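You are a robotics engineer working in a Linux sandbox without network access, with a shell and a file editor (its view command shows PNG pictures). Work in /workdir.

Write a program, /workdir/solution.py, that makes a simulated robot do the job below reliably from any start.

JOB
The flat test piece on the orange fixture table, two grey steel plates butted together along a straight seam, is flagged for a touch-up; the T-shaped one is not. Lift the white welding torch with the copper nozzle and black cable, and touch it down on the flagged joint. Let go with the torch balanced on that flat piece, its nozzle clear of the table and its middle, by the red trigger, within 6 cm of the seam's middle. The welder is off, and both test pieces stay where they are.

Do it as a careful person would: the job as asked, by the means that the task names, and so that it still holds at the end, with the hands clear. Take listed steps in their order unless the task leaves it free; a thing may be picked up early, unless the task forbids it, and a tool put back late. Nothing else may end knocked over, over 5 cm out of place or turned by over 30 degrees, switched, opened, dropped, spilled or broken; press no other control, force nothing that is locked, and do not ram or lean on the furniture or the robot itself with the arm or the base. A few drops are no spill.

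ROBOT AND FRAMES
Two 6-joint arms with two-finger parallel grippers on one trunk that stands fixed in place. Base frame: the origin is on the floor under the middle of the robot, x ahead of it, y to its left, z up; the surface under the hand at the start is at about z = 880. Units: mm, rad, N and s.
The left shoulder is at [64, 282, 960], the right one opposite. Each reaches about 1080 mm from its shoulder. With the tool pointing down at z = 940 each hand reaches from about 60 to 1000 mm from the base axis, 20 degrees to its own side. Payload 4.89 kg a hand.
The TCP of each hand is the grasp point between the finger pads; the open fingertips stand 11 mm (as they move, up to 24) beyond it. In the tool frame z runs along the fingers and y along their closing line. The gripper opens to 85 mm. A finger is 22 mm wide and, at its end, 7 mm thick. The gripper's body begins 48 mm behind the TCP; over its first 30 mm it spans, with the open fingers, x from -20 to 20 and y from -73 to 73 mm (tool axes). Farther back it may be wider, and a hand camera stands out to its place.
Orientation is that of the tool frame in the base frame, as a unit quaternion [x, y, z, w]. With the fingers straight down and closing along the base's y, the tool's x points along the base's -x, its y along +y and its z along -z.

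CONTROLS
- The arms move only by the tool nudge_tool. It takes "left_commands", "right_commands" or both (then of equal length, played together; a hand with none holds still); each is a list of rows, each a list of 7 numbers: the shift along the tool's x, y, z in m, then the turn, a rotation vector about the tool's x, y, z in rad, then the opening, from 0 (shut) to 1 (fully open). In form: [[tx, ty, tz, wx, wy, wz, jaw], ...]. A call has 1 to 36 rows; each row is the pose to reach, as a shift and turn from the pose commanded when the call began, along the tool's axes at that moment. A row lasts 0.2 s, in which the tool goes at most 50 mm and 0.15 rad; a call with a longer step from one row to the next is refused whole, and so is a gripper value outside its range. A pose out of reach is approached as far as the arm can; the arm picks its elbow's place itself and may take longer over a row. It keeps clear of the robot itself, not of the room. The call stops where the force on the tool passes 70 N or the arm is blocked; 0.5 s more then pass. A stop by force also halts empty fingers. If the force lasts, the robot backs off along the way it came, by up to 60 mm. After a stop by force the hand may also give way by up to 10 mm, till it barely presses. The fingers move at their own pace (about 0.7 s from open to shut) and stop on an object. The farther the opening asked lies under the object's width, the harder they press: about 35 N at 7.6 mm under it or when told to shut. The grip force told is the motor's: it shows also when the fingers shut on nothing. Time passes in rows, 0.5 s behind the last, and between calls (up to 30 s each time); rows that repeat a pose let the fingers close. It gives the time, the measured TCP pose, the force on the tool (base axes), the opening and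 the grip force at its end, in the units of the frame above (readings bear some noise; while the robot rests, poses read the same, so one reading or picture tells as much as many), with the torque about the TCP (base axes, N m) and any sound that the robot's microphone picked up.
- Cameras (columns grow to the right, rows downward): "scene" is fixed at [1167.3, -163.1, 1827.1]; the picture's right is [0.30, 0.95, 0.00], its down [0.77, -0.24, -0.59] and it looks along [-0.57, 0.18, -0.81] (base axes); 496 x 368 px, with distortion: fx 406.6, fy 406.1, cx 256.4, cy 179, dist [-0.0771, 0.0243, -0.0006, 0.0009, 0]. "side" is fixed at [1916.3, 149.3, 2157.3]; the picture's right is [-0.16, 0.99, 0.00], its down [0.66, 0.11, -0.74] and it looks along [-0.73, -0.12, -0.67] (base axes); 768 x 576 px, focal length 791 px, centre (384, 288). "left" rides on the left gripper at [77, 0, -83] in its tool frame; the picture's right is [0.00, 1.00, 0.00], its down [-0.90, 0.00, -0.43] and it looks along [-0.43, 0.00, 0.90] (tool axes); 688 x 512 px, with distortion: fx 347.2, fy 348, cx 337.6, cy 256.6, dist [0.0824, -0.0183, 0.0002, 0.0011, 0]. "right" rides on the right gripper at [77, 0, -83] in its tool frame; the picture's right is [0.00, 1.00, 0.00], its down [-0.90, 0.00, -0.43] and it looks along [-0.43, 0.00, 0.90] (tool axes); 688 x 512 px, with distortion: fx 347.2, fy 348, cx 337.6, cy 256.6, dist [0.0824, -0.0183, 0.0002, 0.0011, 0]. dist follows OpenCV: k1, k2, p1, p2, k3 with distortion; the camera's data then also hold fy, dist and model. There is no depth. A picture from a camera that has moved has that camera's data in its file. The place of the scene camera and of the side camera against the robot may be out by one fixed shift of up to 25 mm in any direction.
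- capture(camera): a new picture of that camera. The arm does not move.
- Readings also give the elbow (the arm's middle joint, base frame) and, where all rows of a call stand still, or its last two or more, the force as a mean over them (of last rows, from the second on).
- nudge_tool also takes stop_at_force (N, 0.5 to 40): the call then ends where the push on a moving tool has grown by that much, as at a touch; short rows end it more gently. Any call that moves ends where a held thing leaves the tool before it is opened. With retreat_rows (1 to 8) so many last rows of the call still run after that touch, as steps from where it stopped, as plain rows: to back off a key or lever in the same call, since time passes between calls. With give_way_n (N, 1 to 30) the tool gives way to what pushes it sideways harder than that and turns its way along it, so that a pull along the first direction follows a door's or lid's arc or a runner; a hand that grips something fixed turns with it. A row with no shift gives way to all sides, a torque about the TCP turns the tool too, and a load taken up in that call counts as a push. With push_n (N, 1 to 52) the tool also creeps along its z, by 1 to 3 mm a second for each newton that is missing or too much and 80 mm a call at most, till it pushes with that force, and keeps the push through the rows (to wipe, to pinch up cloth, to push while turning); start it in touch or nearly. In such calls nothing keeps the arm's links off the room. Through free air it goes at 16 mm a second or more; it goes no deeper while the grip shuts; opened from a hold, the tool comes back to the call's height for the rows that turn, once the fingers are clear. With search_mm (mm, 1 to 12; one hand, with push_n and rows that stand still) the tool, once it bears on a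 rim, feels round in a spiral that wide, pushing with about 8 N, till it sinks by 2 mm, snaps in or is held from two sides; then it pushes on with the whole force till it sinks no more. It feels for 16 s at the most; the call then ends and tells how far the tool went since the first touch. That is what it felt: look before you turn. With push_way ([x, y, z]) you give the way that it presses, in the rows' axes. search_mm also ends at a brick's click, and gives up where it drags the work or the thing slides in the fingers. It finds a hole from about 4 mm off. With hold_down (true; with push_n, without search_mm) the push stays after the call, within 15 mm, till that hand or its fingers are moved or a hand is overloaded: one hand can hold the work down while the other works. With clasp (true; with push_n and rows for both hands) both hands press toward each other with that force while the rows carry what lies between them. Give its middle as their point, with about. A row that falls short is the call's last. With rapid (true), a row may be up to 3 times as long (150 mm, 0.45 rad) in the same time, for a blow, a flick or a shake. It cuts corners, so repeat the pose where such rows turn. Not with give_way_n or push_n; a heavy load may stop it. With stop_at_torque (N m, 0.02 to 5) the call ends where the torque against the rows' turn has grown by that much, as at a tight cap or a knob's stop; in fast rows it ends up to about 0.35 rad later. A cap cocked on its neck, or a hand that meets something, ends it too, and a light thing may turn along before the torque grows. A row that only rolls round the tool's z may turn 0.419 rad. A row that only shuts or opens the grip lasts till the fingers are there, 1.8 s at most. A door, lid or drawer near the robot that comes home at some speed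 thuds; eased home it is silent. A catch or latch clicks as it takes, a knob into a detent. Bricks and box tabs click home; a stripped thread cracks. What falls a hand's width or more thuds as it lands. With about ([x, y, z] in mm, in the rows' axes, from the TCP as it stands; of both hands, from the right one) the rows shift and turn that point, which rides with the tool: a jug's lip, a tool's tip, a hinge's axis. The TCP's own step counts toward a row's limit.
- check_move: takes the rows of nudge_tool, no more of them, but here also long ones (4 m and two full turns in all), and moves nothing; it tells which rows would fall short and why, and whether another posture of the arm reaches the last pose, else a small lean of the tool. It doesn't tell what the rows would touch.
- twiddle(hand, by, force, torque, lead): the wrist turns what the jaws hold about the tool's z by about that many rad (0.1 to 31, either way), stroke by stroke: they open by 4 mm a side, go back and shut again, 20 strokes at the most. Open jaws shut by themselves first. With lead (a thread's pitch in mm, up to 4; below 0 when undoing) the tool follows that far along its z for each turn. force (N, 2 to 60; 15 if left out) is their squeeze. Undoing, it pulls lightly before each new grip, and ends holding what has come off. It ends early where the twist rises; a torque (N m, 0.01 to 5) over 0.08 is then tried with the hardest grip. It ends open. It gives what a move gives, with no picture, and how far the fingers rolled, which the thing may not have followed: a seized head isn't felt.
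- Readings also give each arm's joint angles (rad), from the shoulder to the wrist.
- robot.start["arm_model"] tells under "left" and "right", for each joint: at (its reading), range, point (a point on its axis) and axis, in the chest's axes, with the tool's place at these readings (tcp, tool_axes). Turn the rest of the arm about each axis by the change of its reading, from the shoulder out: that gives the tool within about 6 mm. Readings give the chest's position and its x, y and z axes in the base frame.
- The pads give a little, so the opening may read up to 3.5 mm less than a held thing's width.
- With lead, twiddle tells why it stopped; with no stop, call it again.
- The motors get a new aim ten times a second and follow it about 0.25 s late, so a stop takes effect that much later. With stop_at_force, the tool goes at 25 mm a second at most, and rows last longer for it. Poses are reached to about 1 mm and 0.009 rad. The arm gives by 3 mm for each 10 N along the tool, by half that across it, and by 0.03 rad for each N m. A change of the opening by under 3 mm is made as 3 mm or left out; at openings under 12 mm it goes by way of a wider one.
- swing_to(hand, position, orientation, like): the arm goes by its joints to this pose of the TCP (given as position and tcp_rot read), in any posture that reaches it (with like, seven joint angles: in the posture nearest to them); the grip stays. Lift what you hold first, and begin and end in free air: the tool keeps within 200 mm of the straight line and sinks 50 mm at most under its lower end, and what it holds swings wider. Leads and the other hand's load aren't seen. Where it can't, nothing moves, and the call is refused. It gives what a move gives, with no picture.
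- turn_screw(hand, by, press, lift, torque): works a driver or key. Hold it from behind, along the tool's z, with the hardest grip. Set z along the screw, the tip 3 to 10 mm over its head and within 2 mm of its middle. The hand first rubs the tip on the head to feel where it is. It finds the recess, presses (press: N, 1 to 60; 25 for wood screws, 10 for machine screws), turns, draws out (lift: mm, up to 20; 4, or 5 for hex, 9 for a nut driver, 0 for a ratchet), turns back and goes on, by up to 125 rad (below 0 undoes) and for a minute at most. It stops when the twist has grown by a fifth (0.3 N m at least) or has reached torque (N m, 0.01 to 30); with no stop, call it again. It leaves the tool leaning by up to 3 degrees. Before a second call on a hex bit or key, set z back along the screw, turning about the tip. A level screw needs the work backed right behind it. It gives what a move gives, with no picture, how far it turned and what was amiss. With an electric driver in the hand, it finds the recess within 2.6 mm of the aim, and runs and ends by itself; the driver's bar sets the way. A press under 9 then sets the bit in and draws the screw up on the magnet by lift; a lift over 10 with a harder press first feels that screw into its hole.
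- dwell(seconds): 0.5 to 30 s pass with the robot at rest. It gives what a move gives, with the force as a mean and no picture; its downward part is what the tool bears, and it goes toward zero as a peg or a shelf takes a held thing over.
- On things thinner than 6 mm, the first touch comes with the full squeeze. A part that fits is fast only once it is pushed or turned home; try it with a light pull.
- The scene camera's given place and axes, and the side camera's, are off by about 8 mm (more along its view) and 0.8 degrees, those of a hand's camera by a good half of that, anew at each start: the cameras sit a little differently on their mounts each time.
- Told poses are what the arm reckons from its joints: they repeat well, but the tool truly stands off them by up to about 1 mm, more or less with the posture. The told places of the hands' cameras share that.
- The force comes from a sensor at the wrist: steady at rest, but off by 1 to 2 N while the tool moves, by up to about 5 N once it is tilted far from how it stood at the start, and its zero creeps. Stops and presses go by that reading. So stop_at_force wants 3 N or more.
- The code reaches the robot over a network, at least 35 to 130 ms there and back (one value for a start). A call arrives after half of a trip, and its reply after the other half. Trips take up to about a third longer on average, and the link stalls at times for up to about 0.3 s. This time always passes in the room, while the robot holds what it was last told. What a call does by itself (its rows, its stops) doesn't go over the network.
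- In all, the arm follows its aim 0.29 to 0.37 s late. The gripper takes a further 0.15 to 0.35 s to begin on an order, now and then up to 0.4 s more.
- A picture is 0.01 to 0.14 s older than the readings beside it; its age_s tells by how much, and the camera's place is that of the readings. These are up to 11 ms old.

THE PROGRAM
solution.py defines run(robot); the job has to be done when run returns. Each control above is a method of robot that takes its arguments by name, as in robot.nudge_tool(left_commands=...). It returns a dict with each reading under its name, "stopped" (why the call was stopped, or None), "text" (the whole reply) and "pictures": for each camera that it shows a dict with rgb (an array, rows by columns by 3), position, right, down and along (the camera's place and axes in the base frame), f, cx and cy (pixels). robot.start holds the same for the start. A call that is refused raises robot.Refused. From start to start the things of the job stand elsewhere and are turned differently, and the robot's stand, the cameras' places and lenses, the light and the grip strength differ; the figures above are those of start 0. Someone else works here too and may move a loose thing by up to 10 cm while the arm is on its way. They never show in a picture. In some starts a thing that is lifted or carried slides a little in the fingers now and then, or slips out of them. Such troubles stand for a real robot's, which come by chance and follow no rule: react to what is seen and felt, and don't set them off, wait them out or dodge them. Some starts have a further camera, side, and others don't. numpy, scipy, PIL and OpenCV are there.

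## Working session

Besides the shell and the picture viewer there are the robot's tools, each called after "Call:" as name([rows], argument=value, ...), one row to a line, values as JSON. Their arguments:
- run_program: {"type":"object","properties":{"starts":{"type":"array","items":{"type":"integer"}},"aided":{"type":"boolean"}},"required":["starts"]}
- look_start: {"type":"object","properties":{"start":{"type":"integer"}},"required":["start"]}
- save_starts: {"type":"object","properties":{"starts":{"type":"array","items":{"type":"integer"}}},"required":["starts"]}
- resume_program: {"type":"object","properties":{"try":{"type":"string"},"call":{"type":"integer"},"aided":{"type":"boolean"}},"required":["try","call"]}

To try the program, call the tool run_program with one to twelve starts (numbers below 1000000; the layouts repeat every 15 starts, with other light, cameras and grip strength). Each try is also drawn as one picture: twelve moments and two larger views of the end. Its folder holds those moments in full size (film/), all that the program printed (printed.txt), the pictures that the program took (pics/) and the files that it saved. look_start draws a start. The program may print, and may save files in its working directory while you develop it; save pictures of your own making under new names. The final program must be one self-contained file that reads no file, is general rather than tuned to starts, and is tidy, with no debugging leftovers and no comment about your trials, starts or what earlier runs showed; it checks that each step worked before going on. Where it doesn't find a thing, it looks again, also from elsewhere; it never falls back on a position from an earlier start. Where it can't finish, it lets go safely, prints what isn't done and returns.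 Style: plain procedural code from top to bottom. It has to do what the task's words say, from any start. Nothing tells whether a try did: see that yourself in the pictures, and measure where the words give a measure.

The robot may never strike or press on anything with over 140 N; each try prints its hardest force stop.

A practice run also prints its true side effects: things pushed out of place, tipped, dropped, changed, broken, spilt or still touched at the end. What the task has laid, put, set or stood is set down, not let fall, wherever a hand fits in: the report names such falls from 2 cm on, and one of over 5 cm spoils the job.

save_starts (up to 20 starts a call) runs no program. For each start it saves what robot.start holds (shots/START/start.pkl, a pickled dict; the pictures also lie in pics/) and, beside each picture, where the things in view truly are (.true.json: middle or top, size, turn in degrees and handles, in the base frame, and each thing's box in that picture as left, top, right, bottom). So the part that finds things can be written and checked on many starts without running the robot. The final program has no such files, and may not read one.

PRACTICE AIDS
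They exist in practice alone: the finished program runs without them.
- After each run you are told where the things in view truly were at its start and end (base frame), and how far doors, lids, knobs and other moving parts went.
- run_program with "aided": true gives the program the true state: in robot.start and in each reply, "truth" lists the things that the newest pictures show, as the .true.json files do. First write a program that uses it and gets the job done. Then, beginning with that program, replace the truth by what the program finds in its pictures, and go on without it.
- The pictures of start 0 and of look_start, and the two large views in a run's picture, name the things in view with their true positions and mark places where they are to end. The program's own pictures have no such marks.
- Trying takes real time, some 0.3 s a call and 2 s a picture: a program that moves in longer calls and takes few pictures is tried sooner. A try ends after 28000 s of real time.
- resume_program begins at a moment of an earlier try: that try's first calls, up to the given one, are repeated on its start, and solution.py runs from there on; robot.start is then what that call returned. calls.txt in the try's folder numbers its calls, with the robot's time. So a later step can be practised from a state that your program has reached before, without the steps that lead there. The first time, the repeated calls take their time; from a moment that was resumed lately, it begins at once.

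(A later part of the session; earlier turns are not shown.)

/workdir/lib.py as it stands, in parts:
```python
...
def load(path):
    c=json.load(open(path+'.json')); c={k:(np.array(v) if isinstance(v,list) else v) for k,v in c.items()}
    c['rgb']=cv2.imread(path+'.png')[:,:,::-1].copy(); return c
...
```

View /workdir/pics/a.png

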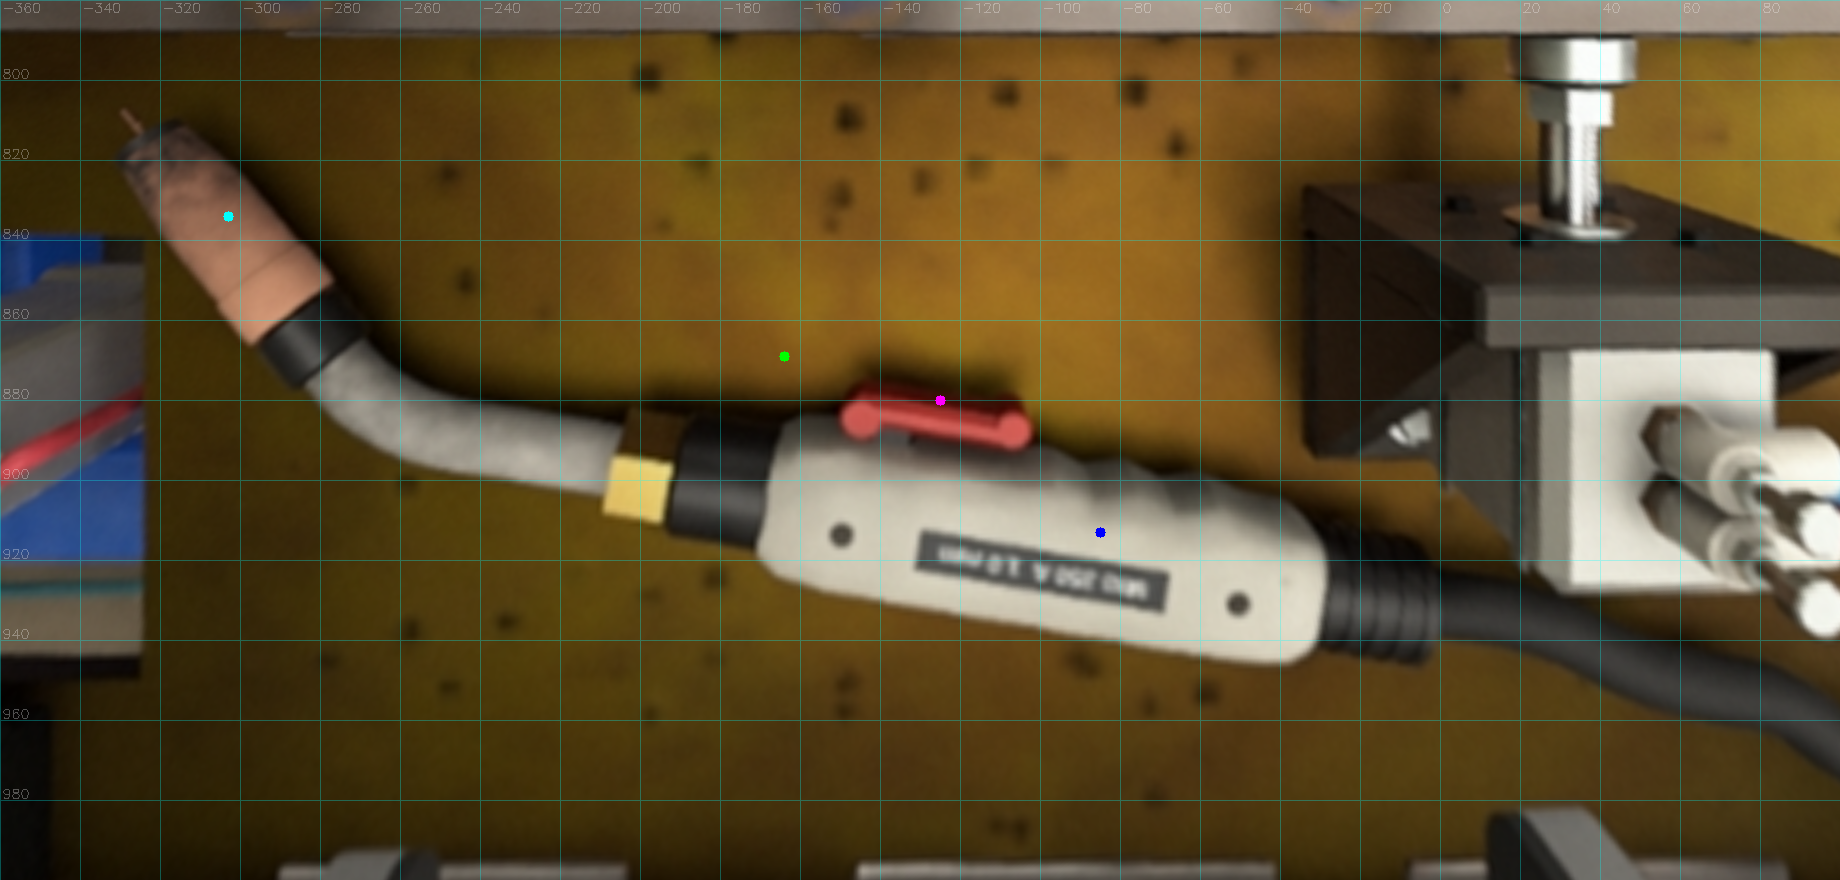

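```bash
cd /workdir; cat > kin.py <<'E'
import numpy as np, pickle
from scipy.spatial.transform import Rotation as Rot
from scipy.optimize import least_squares
M=pickle.load(open('/workdir/shots/0/start.pkl','rb'))['arm_model']
def fk(q,h='right',pts=False):
    m=M[h]; R=np.eye(3); t=np.array([0,0,960.]); out=[]
    for i in range(7):
        p=np.array(m['point'][i]); out.append(R@p+t)
        a=np.array(m['axis'][i])
        if not a.any(): continue
        r=Rot.from_rotvec(a/np.linalg.norm(a)*(q[i]-m['at'][i])).as_matrix()
        t=t+R@(p-r@p); R=R@r
    P=R@np.array(m['tcp'])+t; A=R@np.array(m['tool_axes']).T
    return (P,A,out) if pts else (P,A)
def ik(P,A,h='right',q0=None):
    m=M[h]; idx=[0,1,3,4,5,6]; q=np.array(m['at'] if q0 is None else q0)
    rg=np.array(m['range'])[idx]
    def f(x):
        q[idx]=x; p,a=fk(q,h); return np.r_[p-P,300*Rot.from_matrix(a@A.T).as_rotvec()]
    s=least_squares(f,np.clip(q[idx],rg[:,0]+1e-3,rg[:,1]-1e-3),bounds=(rg[:,0],rg[:,1])); q[idx]=s.x
    return q,np.linalg.norm(s.fun)
def grip(yaw,pitch,roll=0):
    a=np.array([np.cos(np.radians(yaw)),np.sin(np.radians(yaw)),0]); z=np.array([0,0,-1.]); y=np.cross(z,a)
    A=np.c_[a,y,z]
    return Rot.from_rotvec(-a*np.radians(roll)).as_matrix()@A@Rot.from_euler('y',pitch,degrees=True).as_matrix()
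if __name__=='__main__':
    print(grip(80,25,10).round(2))
    for P in [(913,-85,896),(963,-135,896),(913,-85,1000),(963,-135,1000),(1000,-50,896),(1000,-50,1000)]:
        print(P)
        for roll in (0,5,10,20):
            s=''
            for pitch in (0,15,25,35,45):
                q,e=ik(np.array(P,float),grip(80,pitch,roll)); s+=f'  p{pitch}: e={e:5.1f} elbow={q[3]:.2f} ez={fk(q,pts=True)[2][3][2]:.0f}'
            print('  roll',roll,s)
E
python3 kin.py
```

```text
[[ 0.09  0.97  0.23]
 [ 0.91 -0.17  0.39]
 [ 0.42  0.17 -0.89]]
(913, -85, 896)
  roll 0   p0: e=  6.9 elbow=0.03 ez=1058  p15: e=  0.0 elbow=0.50 ez=1142  p25: e=  0.0 elbow=0.67 ez=1167  p35: e=  0.0 elbow=0.80 ez=1178  p45: e=  0.0 elbow=0.90 ez=1181
  roll 5   p0: e=  0.0 elbow=0.32 ez=1111  p15: e=  0.0 elbow=0.66 ez=1168  p25: e=  0.0 elbow=0.79 ez=1184  p35: e=  0.0 elbow=0.89 ez=1191  p45: e=  0.0 elbow=0.97 ez=1189
  roll 10   p0: e=  0.0 elbow=0.54 ez=1148  p15: e=  0.0 elbow=0.78 ez=1186  p25: e=  0.0 elbow=0.89 ez=1198  p35: e=  0.0 elbow=0.97 ez=1200  p45: e=  0.0 elbow=1.03 ez=1195
  roll 20   p0: e=  0.0 elbow=0.80 ez=1185  p15: e=  0.0 elbow=0.97 ez=1209  p25: e=  0.0 elbow=1.05 ez=1214  p35: e=  0.0 elbow=1.11 ez=1212  p45: e=  0.0 elbow=1.13 ez=1202
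(963, -135, 896)
  roll 0   p0: e= 29.6 elbow=0.03 ez=1054  p15: e=  7.1 elbow=0.03 ez=1050  p25: e=  0.0 elbow=0.30 ez=1095  p35: e=  0.0 elbow=0.50 ez=1123  p45: e=  0.0 elbow=0.63 ez=1133
  roll 5   p0: e= 14.6 elbow=0.03 ez=1052  p15: e=  0.0 elbow=0.31 ez=1102  p25: e=  0.0 elbow=0.52 ez=1133  p35: e=  0.0 elbow=0.64 ez=1146  p45: e=  0.0 elbow=0.73 ez=1147
  roll 10   p0: e=  0.0 elbow=0.05 ez=1053  p15: e=  0.0 elbow=0.53 ez=1140  p25: e=  0.0 elbow=0.66 ez=1156  p35: e=  0.0 elbow=0.75 ez=1162  p45: e=  0.0 elbow=0.81 ez=1158
  roll 20   p0: e=  0.0 elbow=0.60 ez=1148  p15: e=  0.0 elbow=0.79 ez=1176  p25: e=  0.0 elbow=0.87 ez=1183  p35: e=  0.0 elbow=0.92 ez=1181  p45: e=  0.0 elbow=0.94 ez=1171
(913, -85, 1000)
  roll 0   p0: e= 28.1 elbow=0.03 ez=1106  p15: e=  2.0 elbow=0.03 ez=1104  p25: e=  0.0 elbow=0.45 ez=1174  p35: e=  0.0 elbow=0.64 ez=1199  p45: e=  0.0 elbow=0.78 ez=1210
  roll 5   p0: e= 13.4 elbow=0.03 ez=1105  p15: e=  0.0 elbow=0.40 ez=1171  p25: e=  0.0 elbow=0.61 ez=1201  p35: e=  0.0 elbow=0.76 ez=1216  p45: e=  0.0 elbow=0.86 ez=1221
  roll 10   p0: e=  0.0 elbow=0.13 ez=1122  p15: e=  0.0 elbow=0.59 ez=1201  p25: e=  0.0 elbow=0.74 ez=1220  p35: e=  0.0 elbow=0.86 ez=1229  p45: e=  0.0 elbow=0.94 ez=1229
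  roll 20   p0: e=  0.0 elbow=0.62 ez=1202  p15: e=  0.0 elbow=0.84 ez=1234  p25: e=  0.0 elbow=0.94 ez=1244  p35: e=  0.0 elbow=1.02 ez=1246  p45: e=  0.0 elbow=1.06 ez=1241
(963, -135, 1000)
  roll 0   p0: e= 50.0 elbow=0.03 ez=1101  p15: e= 26.9 elbow=0.03 ez=1098  p25: e= 12.0 elbow=0.03 ez=1093  p35: e=  0.0 elbow=0.18 ez=1112  p45: e=  0.0 elbow=0.45 ez=1150
  roll 5   p0: e= 34.8 elbow=0.03 ez=1099  p15: e= 12.2 elbow=0.03 ez=1097  p25: e=  0.0 elbow=0.17 ez=1117  p35: e=  0.0 elbow=0.44 ez=1159  p45: e=  0.0 elbow=0.59 ez=1172
  roll 10   p0: e= 19.8 elbow=0.03 ez=1098  p15: e=  0.0 elbow=0.18 ez=1124  p25: e=  0.0 elbow=0.46 ez=1167  p35: e=  0.0 elbow=0.60 ez=1184  p45: e=  0.0 elbow=0.70 ez=1188
  roll 20   p0: e=  0.0 elbow=0.35 ez=1151  p15: e=  0.0 elbow=0.63 ez=1196  p25: e=  0.0 elbow=0.74 ez=1209  p35: e=  0.0 elbow=0.82 ez=1212  p45: e=  0.0 elbow=0.86 ez=1207
(1000, -50, 896)
  roll 0   p0: e= 77.4 elbow=0.03 ez=1044  p15: e= 52.2 elbow=0.03 ez=1039  p25: e= 36.5 elbow=0.03 ez=1032  p35: e= 22.4 elbow=0.03 ez=1022  p45: e= 10.3 elbow=0.03 ez=1008
  roll 5   p0: e= 63.4 elbow=0.03 ez=1041  p15: e= 38.6 elbow=0.03 ez=1037  p25: e= 23.7 elbow=0.03 ez=1030  p35: e= 10.8 elbow=0.03 ez=1020  p45: e=  0.4 elbow=0.03 ez=1006
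  roll 10   p0: e= 49.7 elbow=0.03 ez=1038  p15: e= 25.3 elbow=0.03 ez=1034  p25: e= 11.1 elbow=0.03 ez=1027  p35: e=  0.0 elbow=0.10 ez=1030  p45: e=  0.0 elbow=0.33 ez=1061
  roll 20   p0: e= 23.6 elbow=0.03 ez=1030  p15: e=  0.0 elbow=0.09 ez=1037  p25: e=  0.0 elbow=0.40 ez=1091  p35: e=  0.0 elbow=0.52 ez=1101  p45: e=  0.0 elbow=0.56 ez=1096
(1000, -50, 1000)
  roll 0   p0: e= 96.1 elbow=0.03 ez=1089  p15: e= 70.1 elbow=0.03 ez=1085  p25: e= 53.4 elbow=0.03 ez=1079  p35: e= 37.5 elbow=0.03 ez=1070  p45: e= 23.2 elbow=0.03 ez=1057
  roll 5   p0: e= 81.8 elbow=0.03 ez=1087  p15: e= 56.4 elbow=0.03 ez=1084  p25: e= 40.5 elbow=0.03 ez=1078  p35: e= 25.8 elbow=0.03 ez=1069  p45: e= 13.1 elbow=0.03 ez=1056
  roll 10   p0: e= 67.8 elbow=0.03 ez=1085  p15: e= 42.8 elbow=0.03 ez=1082  p25: e= 27.6 elbow=0.03 ez=1076  p35: e= 14.2 elbow=0.03 ez=1067  p45: e=  3.1 elbow=0.03 ez=1054
  roll 20   p0: e= 40.6 elbow=0.03 ez=1078  p15: e= 16.2 elbow=0.03 ez=1076  p25: e=  2.4 elbow=0.03 ez=1070  p35: e=  0.0 elbow=0.32 ez=1116  p45: e=  0.0 elbow=0.44 ez=1124
```

```bash
cd /workdir; cat > head.py <<'E'
import numpy as np, pickle
from scipy.spatial.transform import Rotation as Rot

DOWN = np.array([[-1.0,0,0],[0,1,0],[0,0,-1]])
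def down(yaw): return Rot.from_euler('z',yaw,degrees=True).as_matrix() @ DOWN
def grip(yaw,pitch,roll=0):
    a=np.array([np.cos(np.radians(yaw)),np.sin(np.radians(yaw)),0]); z=np.array([0,0,-1.]); y=np.cross(z,a)
    A=np.c_[a,y,z]
    return Rot.from_rotvec(-a*np.radians(roll)).as_matrix()@A@Rot.from_euler('y',pitch,degrees=True).as_matrix()
st={}
shots=[]
def pose(h):
    r = st['r']; return np.array(r[h+'_position']), Rot.from_quat(r[h+'_tcp_rot']).as_matrix()
def show(r,h='right'):
    print('   ',r['time_s'],r[h+'_position'],'F',r[h+'_contact_force'],'M',r[h+'_moment'],'w',r[h+'_gripper_width'],r[h+'_finger_force'],'el',r[h+'_elbow'],r['stopped'])
def move(h, p, R, jaw, step=35, hold=0, **kw):
    p0,R0 = pose(h)
    d = R0.T@(np.array(p)-p0); w = Rot.from_matrix(R0.T@R).as_rotvec()
    n = int(max(1,np.ceil(np.linalg.norm(d)/step),np.ceil(np.linalg.norm(w)/0.12)))
    rows = [list(d*k/n/1000)+list(w*k/n)+[jaw] for k in list(range(1,n+1))+[n]*hold]
    rows = [[float(v) for v in r] for r in rows]
    r = st['robot'].nudge_tool(**{h+'_commands':rows},**kw); st['r']=r
    print(h,np.round(p)); show(r,h)
    return r
def dwell(s=1):
    r=st['robot'].dwell(seconds=s); st['r']=r; show(r); return r
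def cap(c):
    r=st['robot'].capture(camera=c); shots.append(r)
    for t in r.get('truth',[]):
        if 'torch' in t['name'] or 'butt' in t['name']: print('     ',t)
E
cat head.py > solution.py; cat >> solution.py <<'E'
def run(robot):
    st['r']=robot.start; st['robot']=robot
    T={t['name']:t for t in robot.start['truth']}
    h=np.array(T['welding torch']['handles'][0]); pc=np.array(T['butt joint test piece']['centre'])
    r=move('left',[450,520,1200],down(0),1)
    G=grip(80,25,0); a=np.array([.174,.985,0])
    move('right',[700,-150,1120],G,1)
    move('right',h+[0,0,100],G,0.85); cap('right'); dwell()
    move('right',h+[0,0,40],G,0.85); cap('right')
    move('right',h+[0,0,2],G,0.85,stop_at_force=8); cap('right'); dwell()
    r=move('right',h+[0,0,2],G,0,hold=4); print(r['text']); cap('right'); dwell()
    move('right',h+[0,0,20],G,0,step=10); cap('right'); dwell()
    move('right',h+[0,0,110],G,0,step=20); cap('right'); cap('side'); dwell()
    move('right',h+[-60,0,160],G,0,step=20);  dwell()
    g=pc+50*a; g[2]=1060
    move('right',g,G,0,step=20); cap('right'); cap('side'); dwell()
    g[2]=930
    move('right',g,G,0,step=20); cap('right'); cap('side'); dwell()
    g[2]=900
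    r=move('right',g,G,0,step=5,stop_at_force=4); print(r['text']); cap('right'); dwell()
    p,_=pose('right')
    move('right',p,G,0.85,hold=4); cap('right'); dwell()
    move('right',p+[0,0,120],G,0.85); cap('right'); cap('side'); dwell(5); cap('right')
    pickle.dump(shots,open('shots.pkl','wb'))
E
```

```text
(no output)
```

Call:
run_program(starts=[0], aided=true)

```text
start 0: the program ran to its end; ended at 56 s after 41 calls; force stops 0; side effects: none; picture: runs/003_start0/film.png
truly, at the start (base frame, mm): welding torch middle [869.0, -164.0, 896.0], turned -50.0 degrees; butt joint test piece middle [447.0, 124.0, 884.0], turned 12.0 degrees; steel beam workpiece middle [722.0, 265.0, 925.0], turned -90.0 degrees; toggle clamp arm middle [631.0, -385.0, 1013.0], turned to -0.1 degrees (shut -3.0, open 78.0); clamp piston rod middle [540.0, -385.0, 968.0], slid to -0.1 (shut -4.0, open 50.0); T-joint test piece middle [495.0, 440.0, 902.0], turned -90.0 degrees; side pusher pad middle [807.0, 475.0, 930.0], slid to 1.0 (shut -22.0, open 3.0); side pusher pad middle [807.0, 15.0, 930.0], slid to 1.0 (shut -22.0, open 3.0); clamp valve lever middle [309.0, -256.0, 848.0], turned to 50.0 degrees (shut -50.0, open 50.0); side pusher valve lever middle [309.0, -101.0, 848.0], turned to 50.0 degrees (shut -50.0, open 50.0); welding torch nozzle middle [834.0, -303.0, 896.0], turned -50.0 degrees
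truly, at the end (base frame, mm): welding torch middle [370.0, 138.0, 915.0], turned -101.0 degrees; butt joint test piece middle [447.0, 124.0, 884.0], turned 12.0 degrees; welding torch trigger middle [406.0, 154.0, 918.0], slid to -0.0 (shut 0.0, open 4.0); welding torch nozzle middle [241.0, 76.0, 901.0], turned -101.0 degrees; steel beam workpiece middle [722.0, 265.0, 925.0], turned -90.0 degrees; T-joint test piece middle [495.0, 440.0, 902.0], turned -90.0 degrees; side pusher valve lever middle [309.0, -101.0, 848.0], turned to 50.0 degrees (shut -50.0, open 50.0); side pusher pad middle [807.0, 15.0, 930.0], slid to 1.0 (shut -22.0, open 3.0); clamp piston rod middle [540.0, 845.0, 968.0], slid to -0.1 (shut -4.0, open 50.0)
truly, parts that move: toggle clamp arm turns from -3 (shut) to 78 (open) degrees: -0.1 at the start, -0.1 to -0.1 on the way, -0.1 at the end; clamp piston rod slides from -4 (shut) to 50 (open) mm: -0.1 at the start, -0.1 to -0.1 on the way, -0.1 at the end; side pusher pad slides from -22 (shut) to 3 (open) mm: 1 at the start, 1 to 1 on the way, 1 at the end; clamp valve lever turns from -50 (shut) to 50 (open) degrees: 50 at the start, 50 to 50 on the way, 50 at the end; side pusher valve lever turns from -50 (shut) to 50 (open) degrees: 50 at the start, 50 to 50 on the way, 50 at the end; toggle clamp arm turns from -3 (shut) to 78 (open) degrees: -0.1 at the start, -0.1 to -0.1 on the way, -0.1 at the end; welding torch trigger slides from 0 (shut) to 4 (open) mm: -0 at the start, -0 to -0 on the way, -0 at the end; toggle clamp arm turns from -3 (shut) to 78 (open) degrees: -0.1 at the start, -0.1 to -0.1 on the way, -0.1 at the end
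: -93.0, 'tilt': 93, 'foot_top_z': [877.0, 904.0]}
    48.2 [457.0, 174.4, 926.2] F [5.2, 0.1, 0.8] M [0.1, 0.21, -0.14] w 73.3 0.1 el [203.9, -289.9, 1338.0] None
right [ 458.  172. 1047.]
    49.7 [457.9, 173.0, 1042.8] F [1.7, 0.0, -0.2] M [0.04, 0.2, 0.1] w 73.0 0.0 el [167.1, -321.0, 1358.9] None
      {'name': 'welding torch', 'centre': [370.0, 138.0, 915.0], 'size': [190.0, 33.0, 310.0], 'yaw': -101.0, 'tilt': 82, 'foot_top_z': [843.0, 986.0], 'handles': [[458.0, 157.0, 914.0]]}
      {'name': 'butt joint test piece', 'centre': [447.0, 124.0, 884.0], 'size': [100.0, 80.0, 8.0], 'yaw': 12.0, 'tilt': 0, 'foot_top_z': [880.0, 888.0]}
      {'name': 'welding torch trigger', 'centre': [406.0, 154.0, 918.0], 'handles': [[404.0, 157.0, 919.0]], 'moves': 'slides', 'axis': [0.5, -0.78, -0.37], 'now': -0.0, 'shut_open': [0.0, 4.0]}
      {'name': 'welding torch nozzle', 'centre': [241.0, 76.0, 901.0], 'size': [23.0, 23.0, 56.0], 'yaw': -101.0, 'tilt': 82, 'foot_top_z': [882.0, 920.0]}
      {'name': 'welding torch', 'centre': [370.0, 138.0, 915.0], 'size': [190.0, 33.0, 310.0], 'yaw': -101.0, 'tilt': 82, 'foot_top_z': [843.0, 986.0], 'handles': [[458.0, 157.0, 914.0]]}
      {'name': 'butt joint test piece', 'centre': [447.0, 124.0, 884.0], 'size': [100.0, 80.0, 8.0], 'yaw': 12.0, 'tilt': 0, 'foot_top_z': [880.0, 888.0]}
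      {'name': 'welding torch trigger', 'centre': [406.0, 154.0, 918.0], 'handles': [[404.0, 157.0, 919.0]], 'moves': 'slides', 'axis': [0.5, -0.78, -0.37], 'now': -0.0, 'shut_open': [0.0, 4.0]}
      {'name': 'welding torch nozzle', 'centre': [241.0, 76.0, 901.0], 'size': [23.0, 23.0, 56.0], 'yaw': -101.0, 'tilt': 82, 'foot_top_z': [882.0, 920.0]}
    55.6 [457.6, 173.0, 1042.4] F [1.4, -0.1, 0.4] M [0.03, 0.17, 0.09] w 73.0 0.0 el [167.1, -321.0, 1358.9] None
      {'name': 'welding torch', 'centre': [370.0, 138.0, 915.0], 'size': [190.0, 33.0, 310.0], 'yaw': -101.0, 'tilt': 82, 'foot_top_z': [843.0, 986.0], 'handles': [[458.0, 157.0, 914.0]]}
      {'name': 'butt joint test piece', 'centre': [447.0, 124.0, 884.0], 'size': [100.0, 80.0, 8.0], 'yaw': 12.0, 'tilt': 0, 'foot_top_z': [880.0, 888.0]}
      {'name': 'welding torch trigger', 'centre': [406.0, 154.0, 918.0], 'handles': [[404.0, 157.0, 919.0]], 'moves': 'slides', 'axis': [0.5, -0.78, -0.37], 'now': -0.0, 'shut_open': [0.0, 4.0]}
      {'name': 'welding torch nozzle', 'centre': [241.0, 76.0, 901.0], 'size': [23.0, 23.0, 56.0], 'yaw': -101.0, 'tilt': 82, 'foot_top_z': [882.0, 920.0]}
```

```bash
cd /workdir; grep -v -e "butt" -e "trigger" -e nozzle runs/003_start0/printed.txt | cut -c1-230; ls runs/003_start0/pics | grep png
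```

```text
left [ 450  520 1200]
    2.5 [449.5, 520.1, 1200.1] F [-0.7, -0.2, -0.2] M [0.03, -0.08, 0.0] w 85.1 0.1 el [-24.9, 355.0, 1371.0] None
right [ 700 -150 1120]
    6.2 [700.1, -149.9, 1120.0] F [0.9, -0.1, -0.5] M [0.07, 0.1, 0.06] w 85.1 0.1 el [200.1, -405.0, 1360.9] None
right [913. -85. 996.]
    8.5 [912.0, -85.3, 995.9] F [0.7, 0.6, 0.1] M [-0.05, 0.09, 0.04] w 72.6 0.1 el [422.0, -370.1, 1176.0] None
      {'name': 'welding torch', 'centre': [869.0, -164.0, 896.0], 'size': [190.0, 33.0, 310.0], 'yaw': -50.0, 'tilt': 90, 'foot_top_z': [880.0, 913.0], 'handles': [[913.0, -85.0, 896.0]]}
    10.3 [912.3, -85.4, 995.5] F [1.3, 0.6, 0.5] M [-0.08, 0.16, 0.07] w 72.6 0.0 el [422.1, -370.0, 1177.0] None
right [913. -85. 936.]
    11.4 [913.4, -85.2, 936.6] F [0.7, 0.3, 1.3] M [-0.1, 0.1, 0.06] w 72.6 0.0 el [424.0, -369.0, 1172.9] None
      {'name': 'welding torch', 'centre': [869.0, -164.0, 896.0], 'size': [190.0, 33.0, 310.0], 'yaw': -50.0, 'tilt': 90, 'foot_top_z': [880.0, 913.0], 'handles': [[913.0, -85.0, 896.0]]}
right [913. -85. 898.]
    13.8 [913.0, -85.2, 899.1] F [1.2, 0.1, 3.1] M [0.05, 0.15, 0.05] w 72.6 0.5 el [427.0, -369.9, 1168.0] None
      {'name': 'welding torch', 'centre': [869.0, -164.0, 896.0], 'size': [190.0, 33.0, 310.0], 'yaw': -50.0, 'tilt': 90, 'foot_top_z': [880.0, 913.0], 'handles': [[913.0, -85.0, 896.0]]}
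    15.5 [913.0, -85.2, 899.1] F [1.1, 0.3, 3.1] M [0.06, 0.14, 0.06] w 72.6 0.1 el [427.0, -369.9, 1168.0] None
right [913. -85. 898.]
    17.8 [912.2, -86.0, 905.5] F [-1.8, -2.3, 14.8] M [0.31, 0.36, 0.11] w 36.9 34.2 el [427.0, -370.0, 1168.9] None
time_s: 17.8
left_position: [449.1, 519.6, 1200.2]
left_tcp_rot: [0.0, 1.0, 0.0, 0.0]
left_contact_force: [-0.1, 0.2, -0.5]
left_mean force: [0.01, -0.01, -0.34]
left_moment: [-0.04, 0.0, 0.0]
left_gripper_width: 85.1
left_finger_force: 0.0
left_joint angles: [-0.59, -0.253, 0.0, 1.642, 1.389, 1.571, -0.588]
left_elbow: [-24.0, 354.9, 1372.0]
right_position: [912.2, -86.0, 905.5]
right_tcp_rot: [0.747, 0.628, 0.166, -0.139]
right_contact_force: [-1.8, -2.3, 14.8]
right_mean force: [-1.47, -2.11, 12.9]
right_moment: [0.31, 0.36, 0.11]
right_gripper_width: 36.9
right_finger_force: 34.2
right_joint angles: [0.117, 1.056, 0.0, 0.663, 1.854, 1.154, 1.888]
right_elbow: [427.0, -370.0, 1168.9]
right joints allow a turn about the tool's z of: [1.047, -4.887]
chest position: [-0.6, 0.0, 960.1]
chest axes: [[1.0, 0.0, 0.0005], [0.0, 1.0, 0.0], [-0.0005, 0.0, 1.0]]
      {'name': 'welding torch', 'centre': [869.0, -163.0, 896.0], 'size': [190.0, 33.0, 310.0], 'yaw': -50.0, 'tilt': 90, 'foot_top_z': [880.0, 913.0], 'handles': [[913.0, -85.0, 896.0]]}
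    19.5 [912.2, -86.0, 905.6] F [-1.2, -2.3, 14.2] M [0.36, 0.34, 0.12] w 36.9 34.1 el [427.0, -370.0, 1168.9] None
right [913. -85. 916.]
    20.6 [913.1, -85.2, 905.7] F [0.6, -3.2, 0.1] M [-0.21, 0.26, 0.19] w 36.9 34.7 el [426.8, -369.0, 1167.8] None
      {'name': 'welding torch', 'centre': [870.0, -163.0, 896.0], 'size': [190.0, 33.0, 310.0], 'yaw': -50.0, 'tilt': 90, 'foot_top_z': [880.0, 913.0], 'handles': [[914.0, -85.0, 896.0]]}
    22.4 [913.1, -85.1, 905.8] F [1.0, -3.3, 0.2] M [-0.18, 0.29, 0.19] w 36.9 34.3 el [426.8, -369.0, 1167.8] None
right [ 913.  -85. 1006.]
    24.3 [913.3, -84.1, 1005.5] F [2.3, 0.0, -13.1] M [-0.15, 0.42, -0.31] w 36.9 33.8 el [427.2, -368.9, 1169.3] None
      {'name': 'welding torch', 'centre': [869.0, -160.0, 983.0], 'size': [190.0, 33.0, 310.0], 'yaw': -50.0, 'tilt': 96, 'foot_top_z': [942.0, 1024.0], 'handles': [[914.0, -83.0, 995.0]]}
      {'name': 'welding torch', 'centre': [869.0, -160.0, 983.0], 'size': [190.0, 33.0, 310.0], 'yaw': -50.0, 'tilt': 96, 'foot_top_z': [942.0, 1024.0], 'handles': [[914.0, -83.0, 995.0]]}
    26.1 [913.2, -84.1, 1006.0] F [2.5, -0.2, -12.9] M [-0.17, 0.49, -0.29] w 36.9 34.4 el [427.2, -368.9, 1169.3] None
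right [ 853.  -85. 1056.]
    27.6 [854.4, -85.6, 1054.8] F [4.5, 0.7, -14.0] M [-0.35, 0.53, -0.77] w 36.9 34.4 el [364.9, -374.2, 1253.1] None
    29.2 [853.6, -85.7, 1055.8] F [4.7, 0.3, -14.1] M [-0.27, 0.56, -0.77] w 36.9 34.8 el [364.1, -374.9, 1252.9] None
right [ 456.  173. 1060.]
    34.8 [454.1, 166.5, 1056.7] F [9.1, -1.2, -13.2] M [0.08, 0.7, -1.51] w 45.2 35.3 el [156.1, -330.9, 1364.1] None
      {'name': 'welding torch', 'centre': [389.0, 113.0, 1033.0], 'size': [190.0, 33.0, 310.0], 'yaw': -68.0, 'tilt': 89, 'foot_top_z': [978.0, 1088.0], 'handles': [[456.0, 172.0, 1045.0]]}
      {'name': 'welding torch', 'centre': [390.0, 113.0, 1033.0], 'size': [190.0, 33.0, 310.0], 'yaw': -68.0, 'tilt': 89, 'foot_top_z': [978.0, 1088.0], 'handles': [[456.0, 172.0, 1045.0]]}
    36.6 [454.9, 166.8, 1056.7] F [10.1, -1.1, -12.9] M [0.08, 0.79, -1.49] w 45.2 34.7 el [156.1, -330.9, 1364.1] None
right [456. 173. 930.]
    38.8 [455.2, 173.4, 935.6] F [6.0, 1.4, -2.6] M [-0.29, 0.81, -1.61] w 45.2 35.2 el [199.0, -294.0, 1342.1] None
      {'name': 'welding torch', 'centre': [391.0, 117.0, 915.0], 'size': [190.0, 33.0, 310.0], 'yaw': -67.0, 'tilt': 89, 'foot_top_z': [865.0, 966.0], 'handles': [[456.0, 178.0, 924.0]]}
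      {'name': 'welding torch', 'centre': [391.0, 117.0, 915.0], 'size': [190.0, 33.0, 310.0], 'yaw': -67.0, 'tilt': 89, 'foot_top_z': [865.0, 966.0], 'handles': [[456.0, 178.0, 924.0]]}
    40.6 [455.2, 173.3, 935.5] F [5.9, 0.8, -2.9] M [-0.28, 0.83, -1.6] w 45.2 34.9 el [199.0, -294.0, 1342.1] None
right [456. 173. 900.]
    42.3 [458.5, 172.4, 926.8] F [7.8, -2.1, -4.3] M [-0.11, 0.4, -1.1] w 45.6 34.7 el [202.0, -291.1, 1339.0] stopped in row 6 (right hand): the force on the tool changed by as much as was asked; the commanded pose now lies on th
time_s: 42.3
left_position: [450.1, 519.5, 1199.6]
left_tcp_rot: [0.0, 1.0, 0.0, -0.001]
left_contact_force: [-0.4, 0.4, -1.1]
left_moment: [-0.07, -0.05, 0.0]
left_gripper_width: 85.1
left_finger_force: 0.1
left_joint angles: [-0.59, -0.253, 0.0, 1.642, 1.389, 1.571, -0.588]
left_elbow: [-24.0, 354.9, 1372.0]
right_position: [458.5, 172.4, 926.8]
right_tcp_rot: [0.756, 0.617, 0.173, -0.131]
right_contact_force: [7.8, -2.1, -4.3]
right_moment: [-0.11, 0.4, -1.1]
right_gripper_width: 45.6
right_finger_force: 34.7
right_joint angles: [0.703, 0.468, 0.0, 1.726, 2.557, 1.318, 2.522]
right_elbow: [202.0, -291.1, 1339.0]
right joints allow a turn about the tool's z of: [0.524, -5.411]
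chest position: [0.4, -0.1, 960.0]
chest axes: [[1.0, 0.0, -0.0003], [0.0, 1.0, 0.0], [0.0003, 0.0, 1.0]]
stopped in row 6 (right hand): the force on the tool changed by as much as was asked; the commanded pose now lies on the row's line, as far along as the tool got
      {'name': 'welding torch', 'centre': [393.0, 118.0, 910.0], 'size': [190.0, 33.0, 310.0], 'yaw': -69.0, 'tilt': 89, 'foot_top_z': [870.0, 951.0], 'handles': [[460.0, 177.0, 915.0]]}
    44.0 [458.4, 172.5, 926.9] F [7.7, -2.0, -3.4] M [-0.18, 0.42, -1.12] w 45.6 34.7 el [202.0, -291.1, 1339.0] None
right [458. 172. 927.]
    46.5 [457.0, 174.5, 926.3] F [5.2, 0.4, 1.2] M [0.05, 0.21, -0.14] w 73.3 0.9 el [203.9, -289.9, 1338.0] None
      {'name': 'welding torch', 'centre': [365.0, 142.0, 903.0], 'size': [190.0, 33.0, 310.0], 'yaw': -94.0, 'tilt': 93, 'foot_top_z': [871.0, 935.0], 'handles': [[450.0, 168.0, 910.0]]}
    48.2 [457.0, 174.4, 926.2] F [5.2, 0.1, 0.8] M [0.1, 0.21, -0.14] w 73.3 0.1 el [203.9, -289.9, 1338.0] None
right [ 458.  172. 1047.]
    49.7 [457.9, 173.0, 1042.8] F [1.7, 0.0, -0.2] M [0.04, 0.2, 0.1] w 73.0 0.0 el [167.1, -321.0, 1358.9] None
      {'name': 'welding torch', 'centre': [370.0, 138.0, 915.0], 'size': [190.0, 33.0, 310.0], 'yaw': -101.0, 'tilt': 82, 'foot_top_z': [843.0, 986.0], 'handles': [[458.0, 157.0, 914.0]]}
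      {'name': 'welding torch', 'centre': [370.0, 138.0, 915.0], 'size': [190.0, 33.0, 310.0], 'yaw': -101.0, 'tilt': 82, 'foot_top_z': [843.0, 986.0], 'handles': [[458.0, 157.0, 914.0]]}
    55.6 [457.6, 173.0, 1042.4] F [1.4, -0.1, 0.4] M [0.03, 0.17, 0.09] w 73.0 0.0 el [167.1, -321.0, 1358.9] None
      {'name': 'welding torch', 'centre': [370.0, 138.0, 915.0], 'size': [190.0, 33.0, 310.0], 'yaw': -101.0, 'tilt': 82, 'foot_top_z': [843.0, 986.0], 'handles': [[458.0, 157.0, 914.0]]}
000_left.png
000_right.png
000_scene.png
000_side.png
005_right.png
009_right.png
011_right.png
015_right.png
018_right.png
022_right.png
023_side.png
029_right.png
030_side.png
033_right.png
034_side.png
038_right.png
042_right.png
045_right.png
046_side.png
049_right.png
```

View /workdir/runs/003_start0/film.png

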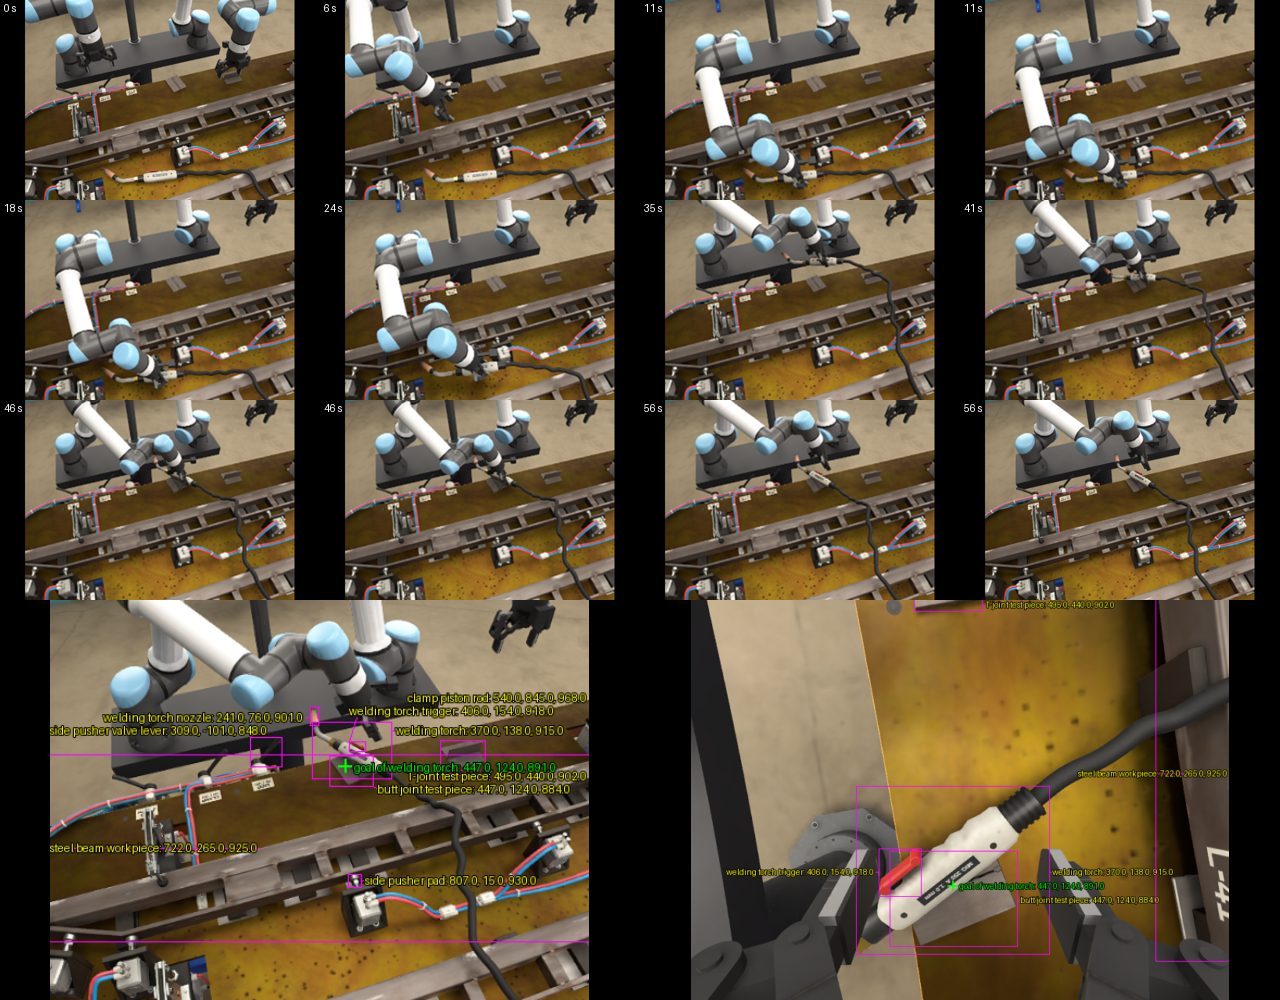

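```bash
cd /workdir; cat > mos.py <<'E'
import cv2,numpy as np,sys,glob
out=sys.argv[1]; cols=int(sys.argv[2]); w=int(sys.argv[3]); fs=sys.argv[4:]
ims=[]
for f in fs:
    im=cv2.imread(f); im=cv2.resize(im,(w,int(w*0.745)),interpolation=cv2.INTER_AREA if im.shape[1]>w else cv2.INTER_CUBIC)
    p=f.split('/'); cv2.putText(im,(p[1] if len(p)>2 else '')+' '+p[-1][:-4],(5,18),0,0.55,(0,255,0),2); ims.append(im)
while len(ims)%cols: ims.append(ims[0]*0)
cv2.imwrite(out,np.vstack([np.hstack(ims[i:i+cols]) for i in range(0,len(ims),cols)]))
E
R=runs/003_start0/pics; python3 mos.py pics/a.png 3 640 $R/{005,011,015,022,029,033,038,042,045}_right.png; python3 mos.py pics/b.png 2 900 $R/{023,030,034,046}_side.png
```

```text
(no output)
```

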